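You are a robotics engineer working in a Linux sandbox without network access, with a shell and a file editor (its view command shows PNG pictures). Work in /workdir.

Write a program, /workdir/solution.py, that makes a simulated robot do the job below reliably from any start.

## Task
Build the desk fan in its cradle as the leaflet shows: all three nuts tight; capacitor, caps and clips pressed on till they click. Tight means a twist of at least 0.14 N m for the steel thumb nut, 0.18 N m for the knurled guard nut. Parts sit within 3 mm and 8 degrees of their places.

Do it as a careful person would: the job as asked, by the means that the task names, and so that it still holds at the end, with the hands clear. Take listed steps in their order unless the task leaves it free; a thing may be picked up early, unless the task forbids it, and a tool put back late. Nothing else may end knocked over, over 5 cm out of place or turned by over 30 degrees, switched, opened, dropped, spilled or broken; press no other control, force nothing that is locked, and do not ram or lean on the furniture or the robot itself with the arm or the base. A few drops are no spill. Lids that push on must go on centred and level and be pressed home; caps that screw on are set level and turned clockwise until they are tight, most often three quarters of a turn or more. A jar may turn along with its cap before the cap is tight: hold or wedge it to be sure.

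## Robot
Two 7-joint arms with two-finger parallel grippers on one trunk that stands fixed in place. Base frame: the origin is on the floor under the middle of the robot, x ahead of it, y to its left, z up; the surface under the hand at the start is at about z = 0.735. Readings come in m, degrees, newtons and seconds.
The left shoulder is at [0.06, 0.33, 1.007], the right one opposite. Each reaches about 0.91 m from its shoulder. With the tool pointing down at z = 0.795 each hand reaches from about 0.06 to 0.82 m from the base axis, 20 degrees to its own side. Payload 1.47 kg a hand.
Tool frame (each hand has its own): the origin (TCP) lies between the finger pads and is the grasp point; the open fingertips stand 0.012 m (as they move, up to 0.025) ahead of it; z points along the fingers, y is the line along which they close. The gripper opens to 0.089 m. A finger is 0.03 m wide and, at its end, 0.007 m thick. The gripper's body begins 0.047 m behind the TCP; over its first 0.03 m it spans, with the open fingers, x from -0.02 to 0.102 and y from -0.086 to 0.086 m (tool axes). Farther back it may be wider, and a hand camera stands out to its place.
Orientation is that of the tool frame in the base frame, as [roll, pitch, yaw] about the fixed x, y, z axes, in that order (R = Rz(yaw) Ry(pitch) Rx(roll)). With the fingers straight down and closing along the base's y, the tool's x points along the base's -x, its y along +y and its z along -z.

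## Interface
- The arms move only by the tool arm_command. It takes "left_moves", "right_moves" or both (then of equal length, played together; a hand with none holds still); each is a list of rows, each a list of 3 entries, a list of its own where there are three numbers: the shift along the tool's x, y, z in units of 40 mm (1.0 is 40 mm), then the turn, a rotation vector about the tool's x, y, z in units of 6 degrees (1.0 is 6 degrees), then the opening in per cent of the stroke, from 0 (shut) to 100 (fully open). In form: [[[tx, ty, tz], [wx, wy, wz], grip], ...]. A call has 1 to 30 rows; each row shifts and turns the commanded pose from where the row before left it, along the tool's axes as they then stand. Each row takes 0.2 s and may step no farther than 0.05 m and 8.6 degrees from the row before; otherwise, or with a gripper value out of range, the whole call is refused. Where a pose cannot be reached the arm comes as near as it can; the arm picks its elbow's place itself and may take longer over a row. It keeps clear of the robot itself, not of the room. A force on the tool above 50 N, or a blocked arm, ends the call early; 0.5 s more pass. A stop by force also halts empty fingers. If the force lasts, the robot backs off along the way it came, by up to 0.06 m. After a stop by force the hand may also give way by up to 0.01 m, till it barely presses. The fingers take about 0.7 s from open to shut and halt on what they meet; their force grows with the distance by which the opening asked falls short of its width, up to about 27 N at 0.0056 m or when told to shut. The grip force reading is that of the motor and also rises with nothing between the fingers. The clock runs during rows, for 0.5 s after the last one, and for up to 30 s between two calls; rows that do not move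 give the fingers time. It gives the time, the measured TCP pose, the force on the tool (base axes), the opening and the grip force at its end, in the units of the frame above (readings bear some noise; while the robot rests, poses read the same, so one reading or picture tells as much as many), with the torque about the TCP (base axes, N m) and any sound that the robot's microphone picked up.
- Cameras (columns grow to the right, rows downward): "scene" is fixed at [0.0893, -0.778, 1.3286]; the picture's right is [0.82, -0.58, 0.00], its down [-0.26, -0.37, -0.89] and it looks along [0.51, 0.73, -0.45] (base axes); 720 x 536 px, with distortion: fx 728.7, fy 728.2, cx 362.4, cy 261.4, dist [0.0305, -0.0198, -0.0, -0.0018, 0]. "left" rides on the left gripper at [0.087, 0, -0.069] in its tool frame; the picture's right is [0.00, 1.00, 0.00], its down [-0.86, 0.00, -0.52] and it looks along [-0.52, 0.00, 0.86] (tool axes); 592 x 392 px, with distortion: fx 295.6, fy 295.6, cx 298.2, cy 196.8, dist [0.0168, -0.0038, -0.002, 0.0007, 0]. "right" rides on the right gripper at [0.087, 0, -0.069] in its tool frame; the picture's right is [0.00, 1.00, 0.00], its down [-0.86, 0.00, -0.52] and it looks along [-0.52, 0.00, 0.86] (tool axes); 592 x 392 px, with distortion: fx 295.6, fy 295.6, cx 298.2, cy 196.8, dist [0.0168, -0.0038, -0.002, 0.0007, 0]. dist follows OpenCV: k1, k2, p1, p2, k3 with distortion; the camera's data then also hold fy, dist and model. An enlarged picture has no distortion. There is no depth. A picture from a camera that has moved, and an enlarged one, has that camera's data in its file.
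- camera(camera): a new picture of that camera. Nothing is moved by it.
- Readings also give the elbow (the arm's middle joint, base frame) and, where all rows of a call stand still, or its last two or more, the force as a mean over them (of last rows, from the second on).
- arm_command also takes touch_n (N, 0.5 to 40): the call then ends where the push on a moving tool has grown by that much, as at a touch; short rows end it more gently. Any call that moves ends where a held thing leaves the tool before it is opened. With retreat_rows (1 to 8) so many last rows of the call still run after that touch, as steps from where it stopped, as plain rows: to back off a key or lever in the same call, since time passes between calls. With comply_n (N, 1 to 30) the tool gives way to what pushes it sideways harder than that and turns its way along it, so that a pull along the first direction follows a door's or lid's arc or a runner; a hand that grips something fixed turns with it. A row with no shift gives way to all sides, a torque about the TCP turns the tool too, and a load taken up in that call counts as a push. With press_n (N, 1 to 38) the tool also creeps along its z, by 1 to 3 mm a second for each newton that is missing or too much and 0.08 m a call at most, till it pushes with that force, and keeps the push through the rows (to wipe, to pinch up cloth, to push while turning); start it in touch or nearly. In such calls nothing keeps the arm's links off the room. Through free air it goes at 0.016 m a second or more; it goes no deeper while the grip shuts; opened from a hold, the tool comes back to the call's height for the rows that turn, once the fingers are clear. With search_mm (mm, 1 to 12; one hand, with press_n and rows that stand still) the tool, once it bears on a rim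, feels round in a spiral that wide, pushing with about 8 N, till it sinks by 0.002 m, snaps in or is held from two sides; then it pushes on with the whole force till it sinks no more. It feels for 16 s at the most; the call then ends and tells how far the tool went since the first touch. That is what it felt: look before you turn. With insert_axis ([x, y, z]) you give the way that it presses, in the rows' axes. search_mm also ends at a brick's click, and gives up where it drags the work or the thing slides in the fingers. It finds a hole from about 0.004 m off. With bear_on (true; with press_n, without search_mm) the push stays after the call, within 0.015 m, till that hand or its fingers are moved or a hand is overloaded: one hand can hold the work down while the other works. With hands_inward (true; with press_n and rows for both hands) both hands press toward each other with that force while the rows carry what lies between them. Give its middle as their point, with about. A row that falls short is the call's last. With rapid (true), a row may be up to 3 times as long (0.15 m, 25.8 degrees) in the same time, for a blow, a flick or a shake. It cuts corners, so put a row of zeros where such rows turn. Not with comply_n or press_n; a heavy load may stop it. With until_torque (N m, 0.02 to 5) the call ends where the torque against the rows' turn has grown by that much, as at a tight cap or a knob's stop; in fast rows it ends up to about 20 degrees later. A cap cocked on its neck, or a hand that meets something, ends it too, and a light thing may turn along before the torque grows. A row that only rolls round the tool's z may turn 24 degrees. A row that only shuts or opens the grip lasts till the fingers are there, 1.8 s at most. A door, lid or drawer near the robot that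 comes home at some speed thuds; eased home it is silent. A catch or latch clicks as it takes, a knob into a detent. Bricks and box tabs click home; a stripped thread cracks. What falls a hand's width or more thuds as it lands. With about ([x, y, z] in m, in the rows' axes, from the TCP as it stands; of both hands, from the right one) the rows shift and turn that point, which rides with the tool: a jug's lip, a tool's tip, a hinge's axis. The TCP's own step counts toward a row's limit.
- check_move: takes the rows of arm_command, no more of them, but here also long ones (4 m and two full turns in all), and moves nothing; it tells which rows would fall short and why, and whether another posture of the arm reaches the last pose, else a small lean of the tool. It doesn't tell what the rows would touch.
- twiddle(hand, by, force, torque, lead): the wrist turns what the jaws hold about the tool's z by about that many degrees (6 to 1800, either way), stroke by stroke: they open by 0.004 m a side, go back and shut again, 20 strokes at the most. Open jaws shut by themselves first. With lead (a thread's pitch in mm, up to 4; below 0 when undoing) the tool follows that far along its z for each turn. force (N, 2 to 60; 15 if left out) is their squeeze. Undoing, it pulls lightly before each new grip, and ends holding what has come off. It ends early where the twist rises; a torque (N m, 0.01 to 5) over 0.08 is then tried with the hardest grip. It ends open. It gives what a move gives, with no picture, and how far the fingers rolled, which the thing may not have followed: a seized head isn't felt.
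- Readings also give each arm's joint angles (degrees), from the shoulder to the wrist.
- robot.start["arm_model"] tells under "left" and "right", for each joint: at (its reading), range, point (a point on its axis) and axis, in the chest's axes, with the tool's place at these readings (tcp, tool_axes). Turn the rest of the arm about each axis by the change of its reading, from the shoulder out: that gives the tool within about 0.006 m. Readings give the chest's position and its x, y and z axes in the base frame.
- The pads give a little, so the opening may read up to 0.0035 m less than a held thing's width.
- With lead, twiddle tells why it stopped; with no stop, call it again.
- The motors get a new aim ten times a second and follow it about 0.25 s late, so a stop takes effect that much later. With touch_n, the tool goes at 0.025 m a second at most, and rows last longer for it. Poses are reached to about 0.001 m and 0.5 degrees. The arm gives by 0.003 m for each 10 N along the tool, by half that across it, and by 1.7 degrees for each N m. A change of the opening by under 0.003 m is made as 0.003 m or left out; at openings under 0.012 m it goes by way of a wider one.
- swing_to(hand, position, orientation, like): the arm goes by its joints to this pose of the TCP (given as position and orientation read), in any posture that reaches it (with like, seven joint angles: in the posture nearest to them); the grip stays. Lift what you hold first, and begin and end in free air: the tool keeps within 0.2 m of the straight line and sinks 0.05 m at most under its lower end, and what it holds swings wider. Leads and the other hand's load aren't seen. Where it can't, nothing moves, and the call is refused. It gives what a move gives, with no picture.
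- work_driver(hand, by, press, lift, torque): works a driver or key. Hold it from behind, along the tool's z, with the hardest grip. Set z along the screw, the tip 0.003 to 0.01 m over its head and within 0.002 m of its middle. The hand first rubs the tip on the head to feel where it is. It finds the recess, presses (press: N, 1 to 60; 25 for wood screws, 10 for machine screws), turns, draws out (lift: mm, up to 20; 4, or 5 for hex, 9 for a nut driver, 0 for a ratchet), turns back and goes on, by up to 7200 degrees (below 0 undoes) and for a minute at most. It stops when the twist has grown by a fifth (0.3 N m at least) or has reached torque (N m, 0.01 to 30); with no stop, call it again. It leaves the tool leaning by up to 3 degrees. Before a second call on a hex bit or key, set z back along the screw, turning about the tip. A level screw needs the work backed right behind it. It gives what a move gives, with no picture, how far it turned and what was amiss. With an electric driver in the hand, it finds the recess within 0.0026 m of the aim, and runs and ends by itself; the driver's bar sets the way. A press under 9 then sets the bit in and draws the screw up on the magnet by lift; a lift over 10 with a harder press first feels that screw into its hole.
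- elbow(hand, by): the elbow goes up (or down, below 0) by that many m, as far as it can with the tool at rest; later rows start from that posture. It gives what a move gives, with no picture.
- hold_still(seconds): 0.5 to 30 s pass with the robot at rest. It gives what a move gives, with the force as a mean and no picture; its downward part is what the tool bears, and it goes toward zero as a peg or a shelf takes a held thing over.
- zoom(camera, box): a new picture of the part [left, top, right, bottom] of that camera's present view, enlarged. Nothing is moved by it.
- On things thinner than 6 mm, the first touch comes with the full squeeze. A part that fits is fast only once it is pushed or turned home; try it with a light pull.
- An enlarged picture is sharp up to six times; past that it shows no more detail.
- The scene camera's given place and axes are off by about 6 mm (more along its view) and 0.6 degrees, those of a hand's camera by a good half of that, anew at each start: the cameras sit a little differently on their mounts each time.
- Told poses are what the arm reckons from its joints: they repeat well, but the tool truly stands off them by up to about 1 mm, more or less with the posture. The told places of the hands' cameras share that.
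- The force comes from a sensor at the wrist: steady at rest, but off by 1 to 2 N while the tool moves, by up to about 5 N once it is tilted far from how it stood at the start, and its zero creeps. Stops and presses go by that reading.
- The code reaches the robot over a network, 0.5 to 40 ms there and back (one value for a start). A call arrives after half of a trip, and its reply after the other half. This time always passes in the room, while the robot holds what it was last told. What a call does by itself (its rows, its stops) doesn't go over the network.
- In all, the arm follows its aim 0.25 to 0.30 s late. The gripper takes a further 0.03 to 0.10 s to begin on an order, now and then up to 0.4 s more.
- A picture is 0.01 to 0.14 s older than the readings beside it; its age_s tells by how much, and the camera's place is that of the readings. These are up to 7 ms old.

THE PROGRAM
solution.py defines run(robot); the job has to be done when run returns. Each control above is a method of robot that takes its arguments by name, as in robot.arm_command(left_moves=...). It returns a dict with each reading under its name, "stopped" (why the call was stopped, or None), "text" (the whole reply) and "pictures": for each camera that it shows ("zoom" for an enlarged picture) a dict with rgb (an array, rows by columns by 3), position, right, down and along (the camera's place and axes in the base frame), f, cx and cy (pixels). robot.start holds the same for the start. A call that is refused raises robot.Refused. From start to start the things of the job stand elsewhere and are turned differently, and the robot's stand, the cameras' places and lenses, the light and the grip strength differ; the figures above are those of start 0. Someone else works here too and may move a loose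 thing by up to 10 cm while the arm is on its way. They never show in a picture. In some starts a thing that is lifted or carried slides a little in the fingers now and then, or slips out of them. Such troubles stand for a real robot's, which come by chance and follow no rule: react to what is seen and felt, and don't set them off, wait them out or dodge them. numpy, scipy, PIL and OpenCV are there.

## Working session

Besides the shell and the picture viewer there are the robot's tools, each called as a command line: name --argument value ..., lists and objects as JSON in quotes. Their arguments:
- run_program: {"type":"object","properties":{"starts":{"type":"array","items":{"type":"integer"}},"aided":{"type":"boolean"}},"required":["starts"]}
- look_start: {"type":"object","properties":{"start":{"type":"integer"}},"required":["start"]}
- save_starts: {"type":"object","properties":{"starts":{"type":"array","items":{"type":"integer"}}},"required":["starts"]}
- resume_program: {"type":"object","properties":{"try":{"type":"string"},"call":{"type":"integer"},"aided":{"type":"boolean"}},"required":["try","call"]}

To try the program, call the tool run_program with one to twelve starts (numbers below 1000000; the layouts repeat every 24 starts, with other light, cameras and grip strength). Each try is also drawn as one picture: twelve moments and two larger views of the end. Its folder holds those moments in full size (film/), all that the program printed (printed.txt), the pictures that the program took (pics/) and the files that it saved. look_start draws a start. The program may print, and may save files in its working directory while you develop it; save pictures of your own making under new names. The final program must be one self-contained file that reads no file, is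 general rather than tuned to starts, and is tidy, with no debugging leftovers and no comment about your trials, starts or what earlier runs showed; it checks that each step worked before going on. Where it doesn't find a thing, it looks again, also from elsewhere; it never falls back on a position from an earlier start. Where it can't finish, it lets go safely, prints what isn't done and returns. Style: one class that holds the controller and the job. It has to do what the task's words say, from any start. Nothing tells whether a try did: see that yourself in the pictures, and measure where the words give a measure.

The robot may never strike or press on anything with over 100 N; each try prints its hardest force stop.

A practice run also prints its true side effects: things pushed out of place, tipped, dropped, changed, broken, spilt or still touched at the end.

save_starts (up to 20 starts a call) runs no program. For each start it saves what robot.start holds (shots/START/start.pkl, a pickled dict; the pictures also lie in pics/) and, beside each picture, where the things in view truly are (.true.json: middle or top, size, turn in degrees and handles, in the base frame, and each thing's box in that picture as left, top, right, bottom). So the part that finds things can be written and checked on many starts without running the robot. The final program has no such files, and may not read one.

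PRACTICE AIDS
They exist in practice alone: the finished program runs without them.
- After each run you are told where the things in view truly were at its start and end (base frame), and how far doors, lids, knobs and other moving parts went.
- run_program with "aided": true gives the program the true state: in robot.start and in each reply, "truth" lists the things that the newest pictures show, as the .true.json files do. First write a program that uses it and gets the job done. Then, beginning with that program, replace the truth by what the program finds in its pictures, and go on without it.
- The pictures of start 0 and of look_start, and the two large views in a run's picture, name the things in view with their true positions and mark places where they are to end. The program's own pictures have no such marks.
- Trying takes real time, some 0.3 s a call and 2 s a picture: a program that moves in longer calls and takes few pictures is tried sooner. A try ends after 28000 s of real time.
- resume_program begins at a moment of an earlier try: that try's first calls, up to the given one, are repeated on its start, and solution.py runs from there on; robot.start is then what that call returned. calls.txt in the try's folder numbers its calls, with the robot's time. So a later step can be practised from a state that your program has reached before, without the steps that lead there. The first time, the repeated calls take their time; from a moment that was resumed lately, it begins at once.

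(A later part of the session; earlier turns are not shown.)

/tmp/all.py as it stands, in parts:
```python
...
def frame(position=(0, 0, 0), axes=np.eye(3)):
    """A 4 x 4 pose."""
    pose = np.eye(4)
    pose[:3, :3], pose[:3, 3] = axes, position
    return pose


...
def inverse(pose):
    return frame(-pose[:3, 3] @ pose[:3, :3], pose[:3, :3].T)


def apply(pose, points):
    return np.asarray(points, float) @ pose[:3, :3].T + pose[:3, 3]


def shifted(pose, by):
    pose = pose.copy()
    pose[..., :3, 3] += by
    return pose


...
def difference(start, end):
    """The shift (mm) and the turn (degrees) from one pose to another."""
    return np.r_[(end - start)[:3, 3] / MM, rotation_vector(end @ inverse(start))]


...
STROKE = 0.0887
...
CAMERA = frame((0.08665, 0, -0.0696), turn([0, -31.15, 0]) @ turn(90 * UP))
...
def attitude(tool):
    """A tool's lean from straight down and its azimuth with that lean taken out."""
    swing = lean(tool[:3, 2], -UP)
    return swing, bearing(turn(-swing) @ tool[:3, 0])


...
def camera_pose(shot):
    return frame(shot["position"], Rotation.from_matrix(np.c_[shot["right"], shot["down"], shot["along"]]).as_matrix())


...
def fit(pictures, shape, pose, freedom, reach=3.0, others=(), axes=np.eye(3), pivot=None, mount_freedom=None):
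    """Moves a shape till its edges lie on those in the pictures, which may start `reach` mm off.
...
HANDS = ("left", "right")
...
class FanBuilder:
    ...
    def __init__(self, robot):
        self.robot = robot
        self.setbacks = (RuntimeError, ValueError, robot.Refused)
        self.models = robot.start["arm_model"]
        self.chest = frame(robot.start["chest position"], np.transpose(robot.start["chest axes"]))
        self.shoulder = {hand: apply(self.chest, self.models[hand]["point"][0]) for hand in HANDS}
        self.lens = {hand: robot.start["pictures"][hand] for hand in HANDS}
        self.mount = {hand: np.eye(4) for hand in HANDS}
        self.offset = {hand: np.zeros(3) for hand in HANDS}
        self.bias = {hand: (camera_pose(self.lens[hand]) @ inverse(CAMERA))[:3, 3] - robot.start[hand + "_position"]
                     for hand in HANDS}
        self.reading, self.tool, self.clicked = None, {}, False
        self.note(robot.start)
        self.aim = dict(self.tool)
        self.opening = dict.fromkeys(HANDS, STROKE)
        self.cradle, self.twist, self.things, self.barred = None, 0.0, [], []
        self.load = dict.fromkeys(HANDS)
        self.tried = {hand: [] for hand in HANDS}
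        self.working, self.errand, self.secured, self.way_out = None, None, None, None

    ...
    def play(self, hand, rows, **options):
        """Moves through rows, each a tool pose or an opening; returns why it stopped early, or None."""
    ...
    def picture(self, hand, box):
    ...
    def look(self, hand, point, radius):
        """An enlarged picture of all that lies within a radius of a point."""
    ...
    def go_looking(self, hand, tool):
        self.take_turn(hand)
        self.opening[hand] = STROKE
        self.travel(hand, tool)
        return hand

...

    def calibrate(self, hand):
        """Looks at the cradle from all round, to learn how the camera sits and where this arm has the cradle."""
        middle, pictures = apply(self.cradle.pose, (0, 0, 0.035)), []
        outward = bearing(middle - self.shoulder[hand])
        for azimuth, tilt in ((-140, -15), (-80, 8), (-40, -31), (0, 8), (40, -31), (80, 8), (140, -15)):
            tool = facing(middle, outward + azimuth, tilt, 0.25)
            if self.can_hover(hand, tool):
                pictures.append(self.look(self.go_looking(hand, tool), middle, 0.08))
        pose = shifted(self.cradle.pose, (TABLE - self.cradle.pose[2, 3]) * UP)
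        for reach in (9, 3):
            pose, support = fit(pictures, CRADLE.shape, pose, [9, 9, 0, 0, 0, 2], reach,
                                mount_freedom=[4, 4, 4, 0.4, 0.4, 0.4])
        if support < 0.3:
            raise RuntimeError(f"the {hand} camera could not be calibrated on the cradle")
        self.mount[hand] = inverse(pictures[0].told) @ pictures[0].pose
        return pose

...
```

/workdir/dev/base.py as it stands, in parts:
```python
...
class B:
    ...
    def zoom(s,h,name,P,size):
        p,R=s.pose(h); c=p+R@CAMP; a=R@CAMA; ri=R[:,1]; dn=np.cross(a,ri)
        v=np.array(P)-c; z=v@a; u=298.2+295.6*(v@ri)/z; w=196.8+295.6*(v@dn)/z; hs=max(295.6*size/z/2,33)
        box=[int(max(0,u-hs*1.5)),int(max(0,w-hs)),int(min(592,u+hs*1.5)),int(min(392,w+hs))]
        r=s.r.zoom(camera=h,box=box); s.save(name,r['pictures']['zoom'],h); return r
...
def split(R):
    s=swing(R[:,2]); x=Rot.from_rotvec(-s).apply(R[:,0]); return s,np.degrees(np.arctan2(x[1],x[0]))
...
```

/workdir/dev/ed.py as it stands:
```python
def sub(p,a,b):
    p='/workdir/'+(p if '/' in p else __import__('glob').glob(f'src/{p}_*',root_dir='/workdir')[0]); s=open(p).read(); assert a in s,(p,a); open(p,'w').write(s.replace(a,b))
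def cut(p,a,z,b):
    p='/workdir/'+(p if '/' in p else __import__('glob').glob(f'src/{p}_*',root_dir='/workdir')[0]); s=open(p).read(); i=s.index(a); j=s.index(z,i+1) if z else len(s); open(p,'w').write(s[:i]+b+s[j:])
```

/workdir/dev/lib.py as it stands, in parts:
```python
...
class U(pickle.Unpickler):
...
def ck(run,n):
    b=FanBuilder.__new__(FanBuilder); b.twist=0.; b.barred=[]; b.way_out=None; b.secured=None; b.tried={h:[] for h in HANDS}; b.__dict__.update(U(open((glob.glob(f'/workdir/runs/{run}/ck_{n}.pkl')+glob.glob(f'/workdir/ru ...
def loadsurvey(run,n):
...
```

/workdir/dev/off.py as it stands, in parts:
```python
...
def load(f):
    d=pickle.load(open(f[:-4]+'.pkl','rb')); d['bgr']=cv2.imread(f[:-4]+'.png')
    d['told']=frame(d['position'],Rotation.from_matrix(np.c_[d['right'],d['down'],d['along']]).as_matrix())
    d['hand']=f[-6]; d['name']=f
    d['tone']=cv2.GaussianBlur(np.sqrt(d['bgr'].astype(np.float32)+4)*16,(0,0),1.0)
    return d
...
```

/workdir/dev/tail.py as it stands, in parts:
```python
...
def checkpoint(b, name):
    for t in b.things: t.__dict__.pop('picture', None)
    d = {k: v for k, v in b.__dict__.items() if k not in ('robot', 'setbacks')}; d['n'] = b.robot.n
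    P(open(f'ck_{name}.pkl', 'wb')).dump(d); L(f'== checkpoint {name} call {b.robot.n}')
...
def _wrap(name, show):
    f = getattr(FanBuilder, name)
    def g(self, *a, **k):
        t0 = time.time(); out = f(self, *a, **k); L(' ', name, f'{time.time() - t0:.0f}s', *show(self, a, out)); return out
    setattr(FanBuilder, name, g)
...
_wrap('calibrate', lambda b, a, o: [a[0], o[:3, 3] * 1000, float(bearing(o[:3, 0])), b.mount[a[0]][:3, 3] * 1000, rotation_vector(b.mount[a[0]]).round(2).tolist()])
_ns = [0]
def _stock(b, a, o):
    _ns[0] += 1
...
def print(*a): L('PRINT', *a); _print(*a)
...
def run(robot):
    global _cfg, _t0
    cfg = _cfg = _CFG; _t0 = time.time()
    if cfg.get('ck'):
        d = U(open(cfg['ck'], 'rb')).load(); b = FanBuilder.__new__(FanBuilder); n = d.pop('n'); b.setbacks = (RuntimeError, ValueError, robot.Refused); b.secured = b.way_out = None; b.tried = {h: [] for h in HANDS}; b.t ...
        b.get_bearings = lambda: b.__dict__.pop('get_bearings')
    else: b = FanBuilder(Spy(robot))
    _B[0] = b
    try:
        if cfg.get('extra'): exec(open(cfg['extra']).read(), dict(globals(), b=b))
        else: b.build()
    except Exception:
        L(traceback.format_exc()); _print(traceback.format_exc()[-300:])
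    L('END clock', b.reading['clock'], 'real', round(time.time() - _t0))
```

View /tmp/m.png

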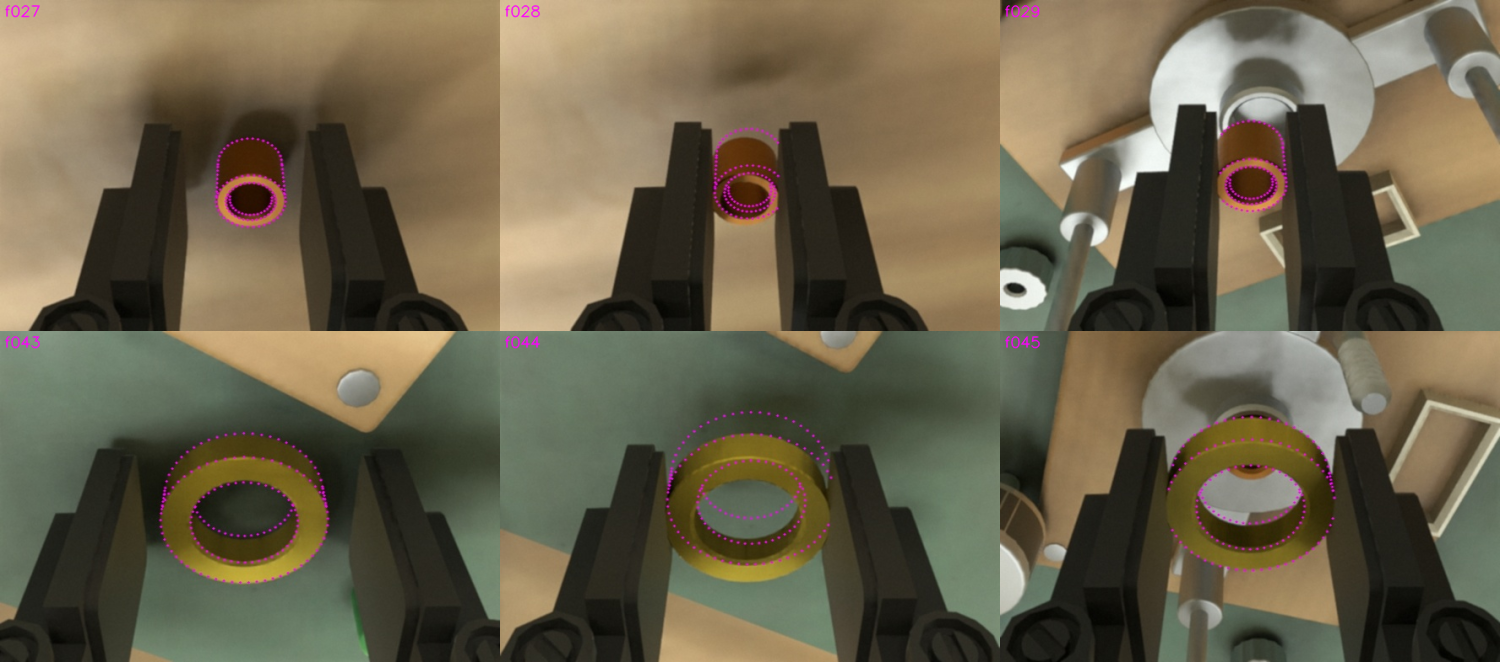

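```bash
cd /workdir; cat > /tmp/tb.py <<'E'
exec(open('/workdir/dev/lib.py').read())
import re
for run in sys.argv[1:]:
    b=ck(run+'/',0); print(run,{h:((b.bias[h]*1e3).round(1).tolist(),(b.offset[h]*1e3).round(1).tolist()) for h in HANDS})
    last={}; out={h:[] for h in HANDS}
    for line in open(f'/workdir/runs/{run}/log.txt'):
        m=re.match(r'\s+#\d+ (arm_c|swing) ([lr]) .*? t [\d.]+ \[([^\]]+)\]',line)
        if m: last[m[2]]=np.array(m[3].split(),float)
        m=re.match(r'\s+fit(\d+) (take|weigh_up) ',line)
        if m and int(m[1])%2==0:
            p=U(open(f'/workdir/runs/{run}/f{int(m[1]):03d}.pkl','rb')).load()['pic']; h=p['hand']
            out[h].append(np.r_[attitude(p['tool'])[1],(p['tool'][:3,3]-b.offset[h])*1e3-last[h[0]]])
    for h in HANDS:
        if out[h]:
            a=np.array(out[h]); print('  ',h,len(a),'mean',a[:,1:].mean(0).round(1),'sd',a[:,1:].std(0).round(1))
            if len(sys.argv)==2: print(a[np.argsort(a[:,0])].round(1))
E
OMP_NUM_THREADS=1 python3 /tmp/tb.py 033_start72; OMP_NUM_THREADS=1 python3 /tmp/tb.py 033_start7{4,5,6,7,9} 033_start8{0,1} 032_start{50,52,68,69,70,71,73}
```

```text
033_start72 {'left': ([-1.4, 1.1, -0.5], [-0.6, -1.3, 0.0]), 'right': ([1.0, -0.0, 0.9], [0.6, 1.3, -0.0])}
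   left 44 mean [ 1.5  0.5 -0.9] sd [0.7 0.7 0.4]
[[-119.2   -0.2    0.3   -0.8]
 [ -89.6    0.4   -0.5   -1.1]
 [ -70.6    0.3    0.7   -1.4]
 [ -70.3    0.5    0.4   -1.6]
 [ -45.3    1.6   -0.3   -0.9]
 [ -45.1    1.5   -0.3   -1. ]
 [ -44.9    1.5   -0.3   -1. ]
 [ -44.9    1.3   -0.3   -0.7]
 [ -44.7    1.4   -0.3   -0.8]
 [ -44.3    1.3   -0.3   -0.9]
 [ -44.2    1.3   -0.1   -0.7]
 [ -30.5    1.7   -0.    -1.1]
 [ -30.4    1.5    0.2   -1. ]
 [ -29.8    1.8    0.2   -1.4]
 [ -29.8    1.8    0.    -0.7]
 [ -15.     1.9    0.4   -1. ]
 [ -15.     2.     0.4   -1. ]
 [ -15.     2.2    0.4   -0.9]
 [ -15.     2.1    0.5   -0.9]
 [ -15.     2.     0.7   -1. ]
 [ -15.     2.2    0.6   -0.2]
 [ -15.     2.2    0.4   -0.5]
 [ -14.9    2.1    0.7   -0.9]
 [ -14.9    1.8    0.4   -0.7]
 [ -14.9    2.1    0.5   -1.1]
 [ -14.8    2.     0.1   -1.1]
 [ -14.8    2.     0.5   -0.9]
 [ -14.8    2.4    0.6   -0.7]
 [ -14.7    2.2    0.    -0.8]
 [ -14.6    1.9    0.6   -1.2]
 [ -14.6    1.7    0.3   -0.9]
 [ -14.6    1.7    0.4   -1. ]
 [ -14.3    1.8    0.6   -0.9]
 [  -5.6    2.2    0.7   -1.1]
 [  -5.6    1.8    0.8   -1.2]
 [  -0.2    2.6    1.1    0.9]
 [   0.8    0.6    0.6   -1.6]
 [   2.5    1.8    0.8   -1.3]
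 [   3.     1.5    0.9   -1.4]
 [  29.7    1.8    1.7   -1.3]
 [  30.2    2.3    2.1   -0.9]
 [  90.4    0.1    2.4   -1. ]
 [ 120.1   -0.4    2.8   -0.7]
 [ 120.1   -0.3    2.2   -0.8]]
   right 14 mean [ 1.1 -0.1  0.8] sd [0.1 0.2 0.2]
[[-30.1   1.2  -0.2   0.7]
 [-20.5   1.1  -0.3   1. ]
 [-20.5   1.   -0.    0.8]
 [  0.1   1.3  -0.3   0.8]
 [  0.1   0.9  -0.2   0.8]
 [  0.2   0.9  -0.1   0.6]
 [ 26.6   1.1   0.1   0.8]
 [ 26.6   1.1  -0.4   0.8]
 [ 29.9   1.1  -0.2   0.8]
 [ 30.1   1.3  -0.1   0.7]
 [ 30.2   1.    0.1   0.7]
 [ 45.    0.8   0.1   0.7]
 [ 61.4   1.1   0.    0.8]
 [ 90.2   1.1   0.2   1.2]]
033_start74 {'left': ([0.6, -0.7, 0.4], [-0.4, -0.5, 0.0]), 'right': ([-0.5, -0.7, 0.7], [0.4, 0.5, -0.0])}
   left 10 mean [ 0.9 -0.7  0.1] sd [0.1 0.2 0.2]
   right 12 mean [-0.3 -0.7  0.9] sd [0.1 0.1 0.1]
033_start75 {'left': ([0.0, 1.0, 0.2], [0.6, -0.6, 0.0]), 'right': ([0.6, -0.1, 0.8], [-0.6, 0.6, -0.0])}
   left 35 mean [0.1 0.8 0.1] sd [0.1 0.1 0.2]
   right 12 mean [ 0.8 -0.   0.6] sd [0.2 0.2 0.2]
033_start76 {'left': ([0.0, 0.7, 0.0], [0.2, -0.5, 0.0]), 'right': ([0.7, -0.0, 0.9], [-0.2, 0.5, -0.0])}
   left 24 mean [0.1 0.9 0.1] sd [0.1 0.2 0.2]
   right 20 mean [0.7 0.1 0.6] sd [0.2 0.2 0.1]
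033_start77 {'left': ([-0.5, -0.5, -0.1], [0.0, 0.5, 0.0]), 'right': ([-0.3, 0.4, 0.7], [-0.0, -0.5, -0.0])}
   left 16 mean [-0.6 -0.7  0. ] sd [0.1 0.1 0.1]
   right 35 mean [-0.5  0.2  0.7] sd [0.2 0.2 0.2]
033_start79 {'left': ([0.6, -0.9, 0.2], [-0.3, -0.3, -0.0]), 'right': ([-0.3, -0.4, 0.4], [0.3, 0.3, 0.0])}
   left 4 mean [ 0.6 -0.6  0.1] sd [0.2 0.1 0.2]
   right 48 mean [-0.4 -0.3  0.5] sd [0.1 0.2 0.2]
033_start80 {'left': ([-0.3, -0.9, -0.1], [-0.1, 0.2, 0.0]), 'right': ([-1.1, 0.4, 0.8], [0.1, -0.2, -0.0])}
   left 27 mean [-0.4 -0.9  0.2] sd [0.2 0.2 0.2]
   right 20 mean [-0.8  0.4  0.9] sd [0.1 0.1 0.1]
033_start81 {'left': ([1.0, -0.5, 0.3], [-0.7, -0.4, 0.0]), 'right': ([-1.4, -0.8, 0.1], [0.7, 0.4, -0.0])}
   left 25 mean [ 1.  -0.5  0.1] sd [0.2 0.2 0.2]
   right 22 mean [ 0.5 -0.2  0.3] sd [0.5 0.4 0.2]
032_start50 {'left': ([-0.9, 0.3, 0.2], [0.2, 0.7, 0.0]), 'right': ([-0.3, 0.6, 0.6], [-0.2, -0.7, -0.0])}
   left 27 mean [-0.9  0.2  0.1] sd [0.1 0.1 0.2]
   right 19 mean [0.1 0.7 0.8] sd [0.2 0.1 0.2]
032_start52 {'left': ([-0.7, -0.3, -0.1], [-0.3, 0.3, 0.0]), 'right': ([-0.8, 0.4, 0.8], [0.3, -0.3, -0.0])}
   left 24 mean [-0.3 -0.6  0.1] sd [0.1 0.2 0.2]
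   right 20 mean [-0.6  0.4  0.6] sd [0.1 0.2 0.2]
032_start68 {'left': ([-0.7, 0.4, 0.0], [1.6, 0.6, 0.0]), 'right': ([0.2, 0.5, 0.5], [-1.6, -0.6, -0.0])}
   left 41 mean [-0.6  0.4 -0. ] sd [0.2 0.2 0.2]
   right 4 mean [0.4 0.3 0.5] sd [0.1 0.1 0.1]
032_start69 {'left': ([0.1, -0.7, 0.3], [-0.1, 0.5, 0.0]), 'right': ([-0.3, 0.2, 0.5], [0.1, -0.5, -0.0])}
   left 12 mean [ 0.1 -0.8 -0.1] sd [0.2 0.1 0.1]
   right 33 mean [-0.5 -0.2  0.5] sd [0.2 0.1 0.2]
032_start70 {'left': ([0.5, -0.9, -0.2], [-0.6, 0.4, 0.0]), 'right': ([-0.6, -1.0, 0.6], [0.6, -0.4, -0.0])}
   left 22 mean [ 0.6 -0.7  0.1] sd [0.2 0.2 0.1]
   right 19 mean [-0.4 -0.5  0.7] sd [0.2 0.1 0.1]
032_start71 {'left': ([-1.0, -0.8, 0.3], [-0.7, 0.3, 0.0]), 'right': ([-0.7, 0.6, 0.7], [0.7, -0.3, -0.0])}
   left 9 mean [-0.8 -0.7  0.1] sd [0.2 0.1 0.2]
   right 40 mean [-0.5  0.5  0.8] sd [0.2 0.2 0.2]
032_start73 {'left': ([-0.3, -0.7, -0.0], [0.0, 0.8, 0.0]), 'right': ([-0.6, -0.1, 0.7], [-0.0, -0.8, -0.0])}
   left 25 mean [-0.3 -0.7  0.2] sd [0.2 0.1 0.2]
   right 18 mean [-0.7  0.1  0.7] sd [0.2 0.1 0.1]
```

save_starts --starts '[72,81,48,24]'

```text
shots/72: start.pkl, pics/000_scene.true.json, pics/000_right.true.json, pics/000_left.true.json
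shots/81: start.pkl, pics/000_scene.true.json, pics/000_right.true.json, pics/000_left.true.json
shots/48: start.pkl, pics/000_scene.true.json, pics/000_right.true.json, pics/000_left.true.json
shots/24: start.pkl, pics/000_scene.true.json, pics/000_right.true.json, pics/000_left.true.json
```

```bash
cd /workdir; cat > /tmp/tc.py <<'E'
exec(open('/workdir/dev/lib.py').read())
import os
S=pickle.load(open('/workdir/shots/72/start.pkl','rb')); print(list(S)); print({k:(v if k!='rgb' else 0) for k,v in S['pictures']['left'].items()}); print(S.get('text','')[:600])
for s in sorted(int(x) for x in os.listdir('/workdir/shots') if x.isdigit()):
    S=pickle.load(open(f'/workdir/shots/{s}/start.pkl','rb')); row=[]
    for h in HANDS:
        T=frame(S[h+'_position'],Rotation.from_euler('xyz',S[h+'_orientation'],degrees=True).as_matrix())
        M=inverse(T)@camera_pose(S['pictures'][h])
        K=frame(S['chest position'],np.transpose(S['chest axes']))@frame(S['arm_model'][h]['tcp'],np.transpose(S['arm_model'][h]['tool_axes']))
        row+=[difference(CAMERA,M).round(1), difference(T,K)[:3].round(1)]
    print(s,*row)
E
OMP_NUM_THREADS=1 python3 /tmp/tc.py
```

```text
['stopped', 'text', 'clock', 'left_position', 'left_orientation', 'left_contact_force', 'left_ft_torque', 'left_width', 'left_gripper_force', 'left_joint angles', 'left_elbow', 'right_position', 'right_orientation', 'right_contact_force', 'right_ft_torque', 'right_width', 'right_gripper_force', 'right_joint angles', 'right_elbow', 'chest position', 'chest axes', 'pictures', 'arm_model']
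{'position': array([0.29, 0.26, 1.18]), 'right': array([-0.01,  1.  ,  0.  ]), 'down': array([0.85, 0.01, 0.52]), 'along': array([ 0.52,  0.  , -0.85]), 'f': 295.6, 'cx': 298.2, 'cy': 196.8, 'fy': 295.6, 'dist': array([ 0.02, -0.  , -0.  ,  0.  ,  0.  ]), 'model': 'radial', 'age_s': 0.053, 'rgb': 0}
clock: 0.0
left_position: [0.3829, 0.2614, 1.1154]
left_orientation: [180.0, 0.1, -179.7]
left_contact_force: [0.0, 0.0, 0.0]
left_ft_torque: [0.0, 0.0, 0.0]
left_width: 0.0888
left_gripper_force: 0.1
left_joint angles: [83.9, -47.3, -42.6, 116.4, -30.4, 100.4, -133.8]
left_elbow: [0.0751, 0.5219, 1.234]
right_position: [0.4548, -0.0852, 1.0404]
right_orientation: [-180.0, 0.0, 180.0]
right_contact_force: [0.0, 0.0, 0.0]
right_ft_torque: [0.0, 0.0, 0.0]
right_width: 0.0888
right_gripper_force: 0.0
right_joint angles: [26.4, -2.9, 5.2, 108.1, 0.3, 74.8, -148.5]
right_elbow: [0.0921, -0.3091, 1.
0 [ 0.8  0.9  0.  -0.   0.1  0. ] [0.2 0.1 0. ] [-0.5  0.7 -1.1  0.   0.1 -0. ] [ 0.  -0.   0.1]
1 [-0.  -1.1 -0.2  0.1  0.  -0. ] [-0.2 -0.4  0.1] [ 0.9  0.1 -0.5  0.1 -0.   0. ] [-0.1  0.  -0.1]
2 [-1.9 -0.2  2.1 -0.1 -0.   0. ] [ 0.1 -0.1 -0.1] [ 0.1 -0.6 -0.9 -0.  -0.   0. ] [0.  0.1 0.2]
3 [ 0.7  0.4  0.   0.1 -0.   0. ] [0.1 0.2 0.1] [-0.   0.4 -0.3  0.  -0.1  0. ] [ 0.  -0.1  0.1]
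4 [ 0.3 -1.   0.2 -0.   0.  -0. ] [-0.3 -0.1 -0.1] [ 0.8  0.2 -0.6 -0.1  0.  -0.1] [-0.2 -0.  -0.1]
5 [-1.   0.6  0.1 -0.   0.  -0.1] [ 0.   0.1 -0.3] [-0.3 -0.7 -0.9 -0.   0.  -0. ] [-0.2 -0.  -0.1]
6 [-0.6 -0.7 -0.1 -0.  -0.  -0.1] [-0.2 -0.1 -0.2] [ 0.  -0.7 -0.9 -0.  -0.  -0. ] [ 0.   0.  -0.1]
7 [0.6 0.6 0.1 0.1 0.  0.1] [0.4 0.1 0. ] [-0.2  0.6 -0.8  0.  -0.   0.1] [0.2 0.2 0.1]
8 [ 0.8  0.4 -0.1 -0.  -0.  -0.1] [ 0.   0.1 -0.1] [-0.1  0.5 -0.9  0.  -0.  -0.2] [ 0.1 -0.2 -0. ]
9 [ 0.  -0.1  1.2  0.   0.  -0.2] [ 0.1 -0.1  0.3] [ 0.3  0.7 -1.   0.   0.  -0.1] [-0.1 -0.2  0.3]
10 [ 1.1 -0.4 -0.1 -0.   0.   0. ] [ 0.   0.2 -0.1] [ 0.5  0.8 -1.2 -0.   0.1 -0. ] [-0.   0.2  0. ]
11 [-0.7 -0.5  0.  -0.  -0.  -0.1] [ 0.1 -0.  -0.2] [ 0.5 -0.7 -1.2  0.   0.  -0.1] [ 0.2 -0.  -0. ]
12 [-0.6  0.3 -0.4  0.  -0.1 -0. ] [0.1 0.2 0.2] [-0.  -0.6 -0.3  0.   0.  -0. ] [-0.1 -0.2 -0. ]
13 [ 0.5  0.7  0.  -0.1  0.1  0.1] [ 0.  -0.   0.1] [-0.4  0.2 -0.8 -0.1  0.1  0.1] [-0.  -0.4  0.2]
14 [-0.7  1.  -0.4  0.1  0.  -0. ] [ 0.3 -0.   0.2] [-1.  -0.3 -0.7  0.   0.1 -0. ] [ 0.3 -0.1 -0.1]
15 [-0.8 -0.8 -0.1 -0.1  0.1  0. ] [ 0.1 -0.3 -0.1] [ 0.5 -0.7 -0.6 -0.   0.1  0. ] [ 0.   0.  -0.1]
16 [-0.7 -0.7  0.  -0.  -0.   0. ] [ 0.  -0.1  0.2] [ 0.5 -0.8 -0.8 -0.   0.  -0. ] [ 0.  -0.1  0.1]
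17 [ 1.   0.1  0.1 -0.   0.1 -0.1] [0.1 0.1 0.2] [ 0.1  0.6 -0.4 -0.  -0.   0. ] [0.1 0.  0.2]
18 [ 0.7  0.3  0.   0.  -0.  -0.1] [-0.1 -0.2  0. ] [-0.6  1.  -0.7  0.  -0.  -0.1] [0.1 0.  0. ]
19 [-0.8 -0.1 -0.4 -0.  -0.1 -0.1] [-0.1  0.1 -0. ] [-0.  -0.7 -0.8 -0.  -0.1 -0. ] [-0.1  0.1 -0.1]
20 [ 0.7 -0.4 -0.1  0.1 -0.  -0. ] [0.  0.2 0. ] [ 0.4  0.3 -0.7  0.  -0.  -0. ] [ 0.   0.1 -0. ]
21 [ 0.4 -0.8 -0.4 -0.  -0.1  0. ] [-0.1 -0.   0.1] [ 1.   0.  -0.8  0.  -0.1 -0.1] [-0.1 -0.1 -0. ]
22 [-0.8 -0.2 -0.5  0.  -0.  -0. ] [ 0.2 -0.1  0.3] [ 0.3 -0.6 -0.7 -0.  -0.   0. ] [ 0.3 -0.   0.1]
23 [ 0.1 -0.9 -0.  -0.  -0.  -0. ] [ 0.  -0.1  0.3] [ 0.6  0.2 -0.3  0.  -0.   0. ] [-0.1  0.2  0.4]
24 [-0.9 -0.2 -0.2  0.   0.1 -0. ] [ 0.  -0.1  0. ] [ 0.2 -0.9 -0.8  0.   0.  -0. ] [-0.1 -0.1  0.2]
48 [ 0.7 -0.3 -0.1  0.1  0.1  0.1] [-0.   0.3  0.1] [ 1.1 -0.1 -0.2  0.1  0.  -0. ] [-0.2 -0.1 -0. ]
72 [ 1.4  1.   0.5 -0.  -0.1 -0.1] [ 0.1 -0.1  0.2] [-1.  -0.3 -0.8 -0.1 -0.  -0.1] [ 0.2 -0.1  0. ]
81 [-1.  -0.6 -0.4  0.   0.1 -0.1] [-0.1 -0.1 -0.1] [ 1.3 -0.8 -0.2  0.1  0.  -0.1] [-0.1  0.1 -0.3]
```

```bash
cd /workdir; cat > /tmp/xz.py <<'E'
r=b.robot.zoom(camera='left',box=[30,0,330,250]); print(list(r)); print(r['text'][:400])
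E
dev/mk 8 033_start72 0 /tmp/xz.py; grep -n "bias\|CAMERA" src/*.py dev/tail.py | cut -c1-170
```

```text
['== checkpoint 0 call 66']
src/c_hand.py:6:CAMERA = frame((0.08665, 0, -0.0696), turn([0, -31.15, 0]) @ turn(90 * UP))
src/c_hand.py:55:    return frame(point - axes @ apply(CAMERA, distance * UP), axes)
src/f_control.py:21:        self.bias = {hand: (camera_pose(self.lens[hand]) @ inverse(CAMERA))[:3, 3] - robot.start[hand + "_position"]
src/f_control.py:39:            self.tool[hand] = frame(reading[hand + "_position"] + self.bias[hand] + self.offset[hand], axes)
src/f_control.py:112:                hand=hand, position=(goal[:3, 3] - self.bias[hand] - self.offset[hand]).tolist(), like=angles.tolist(),
src/g_look.py:7:        self.tool[hand] = told @ inverse(CAMERA)
src/g_look.py:16:        local = apply(inverse(self.tool[hand] @ CAMERA @ self.mount[hand]), point)
src/g_look.py:30:                goal = frame((x, y, TABLE + 0.4) - axes @ CAMERA[:3, 3], axes)
```

resume_program --try "033_start72" --call 66

```text
start 72: the program ran to its end; ended at 148 s after 1 calls; force stops 0; side effects: none; picture: runs/036_start72/film.png
truly, at the start (base frame, m): bronze bush middle [0.345, 0.213, 0.741], turned 150.0 degrees; oil wick ring middle [0.541, -0.021, 0.739], turned 175.0 degrees; motor stator middle [0.409, -0.156, 0.753], turned 39.0 degrees; motor rotor middle [0.702, 0.096, 0.795], turned -148.0 degrees; thrust collar middle [0.762, 0.054, 0.74], turned 48.0 degrees; spacer sleeve middle [0.52, 0.049, 0.741], turned -14.0 degrees; spacer sleeve middle [0.558, -0.291, 0.741], turned 50.0 degrees; motor end bell middle [0.644, -0.093, 0.754], turned 175.0 degrees; rear fan guard middle [0.76, 0.298, 0.757], turned -90.0 degrees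; fan propeller middle [0.585, 0.335, 0.744], turned -90.0 degrees; front fan guard middle [0.75, -0.229, 0.754], turned 0.0 degrees; steel thumb nut middle [0.605, 0.149, 0.741], turned -62.0 degrees; steel thumb nut middle [0.784, 0.004, 0.741], turned 4.0 degrees; motor capacitor middle [0.709, 0.004, 0.743], turned -63.0 degrees; knurled guard nut middle [0.547, 0.234, 0.74], turned -88.0 degrees; spinner cap middle [0.52, 0.131, 0.742], turned -53.0 degrees
truly, at the end (base frame, m): bronze bush middle [0.345, 0.213, 0.741], turned 150.0 degrees; oil wick ring middle [0.541, -0.021, 0.739], turned 175.0 degrees; motor stator middle [0.409, -0.156, 0.753], turned 39.0 degrees; motor rotor middle [0.702, 0.096, 0.795], turned -148.0 degrees; thrust collar middle [0.762, 0.054, 0.74], turned 48.0 degrees; spacer sleeve middle [0.52, 0.049, 0.741], turned -14.0 degrees; motor end bell middle [0.644, -0.093, 0.754], turned 175.0 degrees; rear fan guard middle [0.76, 0.298, 0.757], turned -90.0 degrees; fan propeller middle [0.585, 0.335, 0.744], turned -90.0 degrees; front fan guard middle [0.75, -0.229, 0.754], turned 0.0 degrees; steel thumb nut middle [0.605, 0.149, 0.741], turned -62.0 degrees; steel thumb nut middle [0.784, 0.004, 0.741], turned 4.0 degrees; motor capacitor middle [0.709, 0.004, 0.743], turned -63.0 degrees; knurled guard nut middle [0.547, 0.234, 0.74], turned -88.0 degrees; spinner cap middle [0.52, 0.131, 0.742], turned -53.0 degrees; rim clip middle [0.478, 0.035, 0.743], turned -139.0 degrees
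['stopped', 'text', '1.58 times; it has an f, cx and cy of its own', 'pictures']
1.58 times; it has an f, cx and cy of its own
```

```bash
cd /workdir; cat > /tmp/e.py <<'E'
exec(open('/workdir/dev/ed.py').read())
cut('f','        self.offset = {hand','        self.reading, self.tool','''        self.camera = dict.fromkeys(HANDS, CAMERA)
        self.offset = {hand: np.zeros(3) for hand in HANDS}
        self.bias = {hand: np.zeros(3) for hand in HANDS}
''')
sub('g','self.tool[hand] = told @ inverse(CAMERA)','self.tool[hand] = told @ inverse(self.camera[hand])')
sub('g','self.tool[hand] @ CAMERA @ self.mount[hand]','self.tool[hand] @ self.camera[hand] @ self.mount[hand]')
sub('g','''    def calibrate(self, hand):
''','''    def reconcile(self, hand, read, pictured):
        """Makes the tool poses that are read and pictured agree, by a shift in the base frame and one in the tool's."""
        rows = [np.c_[np.eye(3), one[:3, :3], (other - one)[:3, 3]] for one, other in zip(read, pictured)]
        rows = np.vstack(rows + [0.1 * np.eye(3, 7, 3)])
        self.bias[hand], inner = np.linalg.lstsq(rows[:, :6], rows[:, 6], rcond=None)[0].reshape(2, 3)
        self.aim[hand], self.camera[hand] = shifted(self.aim[hand], self.bias[hand]), shifted(CAMERA, inner)

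    def calibrate(self, hand):
''')
sub('g','middle, pictures = apply(self.cradle.pose, (0, 0, 0.035)), []','middle, read, pictures = apply(self.cradle.pose, (0, 0, 0.035)), [], []')
sub('g','''                pictures.append(self.look(self.go_looking(hand, tool), middle, 0.08))
''','''                self.play(self.go_looking(hand, tool), [STROKE])
                read.append(self.tool[hand])
                pictures.append(self.look(hand, middle, 0.08))
        self.reconcile(hand, read, [picture.tool for picture in pictures])
''')
sub('dev/lib.py','b.twist=0.;','b.twist=0.; b.camera=dict.fromkeys(HANDS,CAMERA);')
sub('dev/tail.py','b.twist = 0.0;','b.twist = 0.0; b.camera = dict.fromkeys(HANDS, CAMERA);')
sub('dev/tail.py',"if k not in ('robot', 'setbacks')}","if k not in ('robot', 'setbacks', 'get_bearings')}")
sub('dev/tail.py',"_ns = [0]\n","_wrap('reconcile', lambda b, a, o: [a[0], len(a[1]), b.bias[a[0]] * 1000, (b.camera[a[0]] - CAMERA)[:3, 3] * 1000, 'res', np.array([np.linalg.norm((q - p)[:3, 3] - b.bias[a[0]] - p[:3, :3] @ (b.camera[a[0]] - CAMERA)[:3, 3]) * 1000 for p, q in zip(a[1], a[2])])])\n_ns = [0]\n")
E
python3 /tmp/e.py; for r in 77 79 81; do echo == $r; grep -n -B14 -A3 "PRINT Setback" runs/033_start$r/log.txt | cut -c1-200 > /tmp/sb$r.txt; done; grep -A200 -m1 "" /tmp/sb77.txt | head -80
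```

```text
== 77
== 79
== 81
71-    #92 arm_c r 1 {'touch_n': 10} t 202.50 [392.1  81.9 776.6] F [-0.1, -0.4, 0.3] T 0.00 az 45 j3 36 w 32.70 27.70  
72-  fit8 weigh_up oil wick ring sup 0.51 col 0.68 d [0.  0.  0.1] [ 0.  -0.7 -0. ] at [138.5 198.8  13.7] slant 0.76
73-    #94 arm_c r 5 {'touch_n': 3} t 204.40 [392.3  81.8 763.2] F [-0.2, -0.5, 0.8] T 0.00 az 45 j3 34 w 32.70 28.30 stopped in row 5 (right hand): TOUCH 
74-    #95 arm_c r 1  t 205.40 [392.3  81.9 763.2] F [0.0, -0.3, 0.7] T 0.00 az 45 j3 34 w 43.90 0.00  
75-    #96 arm_c r 5  t 206.90 [391.8  81.7 818.2] F [-0.2, -0.4, 0.4] T 0.00 az 45 j3 42 w 43.90 0.10  
76-  fit9 relay oil wick ring sup 0.61 col 1.00 d [-0.1  0.1  0.1] [-0.  0. -0.] at [139.  198.3   0.1] slant 0.00
77-  plan_relay 1s rotor (array([ 310., -340.]), 90)
78- take rotor [730.5 -90.7 751.8] ('right', 5.9, -96, 0, -10.0, 'open', 43, 'az', 2, 0)
79-    #98 arm_c r 2  t 209.70 [392.6  81.7 857.8] F [0.2, -0.5, 0.2] T 0.01 az 45 j3 47 w 43.90 0.00  
80-    #99 swing r 0  t 211.40 [392.5  82.3 858.2] F [0.0, -0.6, 0.4] T 0.01 az 45 j3 2 w 43.90 0.00  
81-    #100 arm_c r 21  t 216.50 [701.1 -91.7 830.2] F [0.0, -0.6, 0.4] T 0.01 az 2 j3 -10 w 63.40 0.00  
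82-  fit10 take rotor sup 0.04 col 0.00 d [ 5.8 -4.6  0.1] [ 0. -0. -0.] at [-41.4 -86.6  16.8] slant 90.00
83-    #102 arm_c r 4 {'touch_n': 10} t 218.70 [700.9 -91.8 793.3] F [-0.2, -0.8, 0.4] T 0.01 az 2 j3 -9 w 43.20 0.10  
84-    #103 arm_c r 4 {'touch_n': 6} t 220.20 [701.6 -90.5 785.5] F [-0.2, -0.7, 0.5] T 0.01 az 2 j3 -9 w 43.20 0.00 stopped in row 4 (right hand): TOUCH 
85:PRINT Setback: the fingers did not get down to the rotor.
86-    #104 arm_c r 5  t 221.80 [700.6 -91.7 835.6] F [-0.2, -0.7, 0.5] T 0.01 az 2 j3 -9 w 43.20 0.00  
87-    #105 arm_c r 22  t 226.80 [ 690.3 -138.2  880.2] F [0.0, -0.5, 0.5] T 0.00 az -130 j3 -30 w 88.80 0.00  
88-    #107 arm_c r 2  t 227.80 [ 689.9 -138.3  919.5] F [-0.2, -0.6, 0.3] T 0.00 az -130 j3 -31 w 88.80 0.00  
--
171-  fit25 relay badge cap sup 0.52 col 1.00 d [-0.6 -0.4  0.2] [-0.  0.  0.] at [-122.9  161.1    0.2] slant 0.00
172- take bronze bush [512.6 -80.7 741. ] ('right', 6.0, 0, -8, 7.3, 'open', 24, 'az', 0, 46)
173-    #190 arm_c r 2  t 412.10 [ 429.9 -180.4  857.2] F [-0.6, -0.5, -0.1] T 0.00 az 15 j3 18 w 48.50 0.20  
174-    #191 swing r 0  t 413.20 [ 429.7 -179.9  857.1] F [-0.5, -0.1, 0.2] T 0.00 az 15 j3 4 w 48.50 0.20  
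175-    #192 arm_c r 8  t 415.60 [505.8 -80.1 827.5] F [0.1, -0.2, 0.3] T -0.01 az 0 j3 3 w 44.60 0.10  
176-    #193 arm_c r 1 {'touch_n': 10} t 416.30 [505.  -80.2 822.3] F [-0.3, -0.4, 0.1] T 0.00 az 0 j3 2 w 44.60 0.00  
177-  fit26 take bronze bush sup 0.61 col 1.00 d [-0.6  0.7 -0. ] [-0. -0.  0.] at [-22.1  77.6  -0. ] slant 0.00
178-    #195 arm_c r 4 {'touch_n': 10} t 418.50 [504.2 -79.9 785.3] F [-0.6, -0.3, 0.2] T -0.01 az 0 j3 2 w 24.40 0.00  
179-    #196 arm_c r 4 {'touch_n': 6} t 419.80 [504.4 -79.2 766.4] F [-0.5, -0.2, 0.1] T 0.00 az 0 j3 2 w 24.40 0.00  
180-  fit27 take bronze bush sup 0.60 col 1.00 d [-0.2  0.1  0. ] [ 0.  0. -0.] at [-22.1  77.9  -0. ] slant 0.00
181-    #198 arm_c r 1  t 420.90 [504.2 -79.2 766.6] F [-0.9, -0.8, 0.6] T 0.00 az 0 j3 2 w 13.50 27.90  
182-    #199 arm_c r 4  t 422.20 [503.9 -79.4 786.4] F [-0.6, -0.4, -0.2] T 0.00 az 0 j3 2 w 13.50 27.50  
183-  fit28 weigh_up bronze bush sup 0.56 col 1.00 d [-0.1 -0.8  0. ] [ 0.1  0.4 -0.1] at [-21.6  78.5  19.5] slant 0.38
184-    #201 arm_c r 9  t 424.20 [556.9 -68.3 848.3] F [-0.6, -0.2, 0.0] T 0.00 az 30 j3 7 w 0.00 21.10 stopped in row 7 (right hand): the held thing left the tool 
185:PRINT Setback: the bronze bush has slipped out of the fingers.
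186-    #202 arm_c r 5  t 425.70 [556.1 -67.8 898.4] F [-0.6, -0.3, -0.1] T -0.01 az 30 j3 8 w 0.00 21.40  
187-    #203 arm_c r 25  t 432.00 [501.6 -61.3 914.8] F [-0.5, -0.4, 0.3] T 0.01 az 178 j3 26 w 88.80 0.00  
188-    #205 arm_c r 2  t 433.00 [501.1 -62.1 954.5] F [-0.6, -0.6, -0.2] T 0.01 az 178 j3 27 w 88.80 0.00  
--
198-    #219 arm_c r 2  t 469.80 [ 181.8 -305.3  995.8] F [-0.9, -0.3, 0.0] T 0.01 az -129 j3 14 w 88.80 0.10  
199-    #220 swing r 0  t 471.00 [ 182.1 -306.1  995.5] F [-0.5, -0.2, -0.1] T 0.01 az -129 j3 1 w 88.80 0.00  
200-    #221 arm_c r 14  t 474.40 [ 244.4 -323.2  885.9] F [-0.9, 0.0, -0.2] T -0.02 az -54 j3 -40 w 88.80 0.00  
201-    #222 arm_c r 1 {'touch_n': 10} t 475.30 [ 244.7 -323.1  877.7] F [-0.6, -0.2, -0.1] T -0.02 az -54 j3 -41 w 88.80 0.10  
202-    #224 arm_c r 2  t 476.40 [ 244.3 -322.9  917.5] F [-0.9, -0.3, 0.1] T -0.03 az -54 j3 -36 w 88.80 0.00  
203-    #225 swing r 0  t 478.00 [ 245.1 -323.8  917.2] F [-0.5, -0.3, 0.3] T -0.02 az -54 j3 1 w 88.80 0.10  
204-    #226 arm_c r 15  t 481.60 [ 266.4 -251.3  877.8] F [-1.0, -0.2, 0.3] T 0.01 az 21 j3 0 w 88.80 0.10  
205-    #228 arm_c r 15  t 485.20 [ 201.6 -211.4  877.7] F [-0.5, -0.3, 0.1] T 0.01 az 96 j3 0 w 88.80 0.10  
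206-    #230 arm_c r 15  t 489.40 [ 166.2 -266.2  955.3] F [-0.7, -0.1, -0.2] T -0.01 az 171 j3 -11 w 88.80 0.10  
207-  hunt5 bronze bush 5 4s 0.06 [-212.  349.    7.] s90; 0.00 [-226.  361.   10.] s60
208-    #232 arm_c r 5  t 494.50 [ 170.2 -293.4  955.4] F [-0.4, -0.1, 0.0] T -0.01 az 157 j3 -17 w 88.80 0.10  
209-    #233 arm_c r 2  t 495.40 [ 170.1 -293.5  993.5] F [-0.5, -0.3, -0.1] T -0.02 az 158 j3 -15 w 88.80 0.10  
210-    #234 swing r 0  t 496.70 [ 169.8 -293.   996. ] F [-0.5, -0.2, 0.0] T -0.02 az 158 j3 0 w 88.80 0.00  
211-    #235 arm_c r 3 {'touch_n': 10} t 499.10 [ 171.2 -300.2  962.5] F [-0.6, 0.0, 0.1] T -0.01 az 154 j3 -13 w 88.80 0.20  
212:PRINT Setback: the right hand did not get where it was sent.
213-    #236 arm_c r 5  t 500.30 [ 170.7 -299.7  988.8] F [-0.5, -0.1, -0.2] T -0.02 az 154 j3 -12 w 88.80 0.10  
214-    #237 arm_c r 26  t 506.40 [ 400.2 -521.3 1058.6] F [-0.8, -0.7, 0.7] T -0.01 az 0 j3 -4 w 88.80 0.10  
215-    #238 swing r 0  t 507.20 [ 400.2 -519.5 1060. ] F [-0.5, -0.2, 0.1] T 0.00 az 0 j3 0 w 88.80 0.00  
--
301-    #371 arm_c r 15  t 755.80 [ 574.  -389.4  878.4] F [-0.9, -0.2, 0.4] T 0.01 az 62 j3 -11 w 88.80 0.10  
302-    #373 arm_c r 15  t 759.40 [ 648.2 -469.5  933. ] F [-0.8, -0.3, 0.5] T -0.01 az -13 j3 -20 w 88.80 0.10  
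303-    #375 arm_c r 2  t 760.40 [ 648.2 -469.7  972.7] F [-1.0, -0.8, 0.2] T -0.02 az -13 j3 -20 w 88.80 0.10  
304-    #376 swing r 0  t 761.60 [ 648.4 -469.8  972.9] F [-0.9, -0.6, 0.4] T -0.02 az -13 j3 0 w 88.80 0.10  
305-    #377 arm_c r 15  t 765.10 [ 547.  -551.2  932.7] F [-0.7, -0.3, 0.6] T -0.02 az -88 j3 -14 w 88.80 0.00  
306-    #379 arm_c r 15  t 768.80 [ 484.3 -462.9  878. ] F [-0.7, -0.5, 0.8] T 0.00 az -164 j3 -14 w 88.80 0.00  
307-  hunt12 bronze bush 5 2s 0.11 [-393.   59.    7.] s90; 0.09 [-379.   53.    7.] s90
308-    #381 arm_c r 4  t 772.80 [ 512.9 -462.9  878.2] F [-0.8, -0.4, 0.6] T -0.01 az -163 j3 -14 w 88.80 0.00  
309-    #383 arm_c r 15  t 776.50 [ 576.6 -551.   932.6] F [-0.8, -0.3, 0.6] T -0.02 az -88 j3 -10 w 88.80 0.20  
310-    #385 arm_c r 15  t 780.10 [ 676.1 -468.   933. ] F [-0.8, -0.4, 0.3] T -0.02 az -13 j3 2 w 88.80 0.10  
311-    #387 arm_c r 15  t 783.70 [ 601.5 -389.3  878.9] F [-0.7, -0.5, 0.7] T 0.00 az 62 j3 14 w 88.80 0.00  
312-    #389 arm_c r 15  t 787.30 [ 525.9 -402.6  878.5] F [-0.6, -0.4, 0.5] T 0.01 az 138 j3 21 w 88.80 0.00  
313-  hunt13 bronze bush 5 2s 0.11 [-393.   17.    7.] s90; 0.10 [-379.   16.    7.] s90; 0.01 [-390.    8.    1.] s49
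314-  RETRIEVE bronze bush None TRUE {}
315:PRINT Setback: the bronze bush was not found.
316-    #391 arm_c r 5  t 791.20 [ 526.5 -402.1  928.7] F [-1.0, -0.4, 0.5] T 0.01 az 138 j3 21 w 88.80 0.20  
317-    #392 arm_c r 23  t 796.40 [ 400.6 -520.2 1060. ] F [-0.8, -0.4, 0.5] T -0.01 az 0 j3 18 w 88.80 0.10  
318-    #393 swing r 0  t 797.60 [ 400.2 -520.2 1059.7] F [-0.8, -0.2, 0.7] T 0.00 az 0 j3 0 w 88.80 0.10  
```

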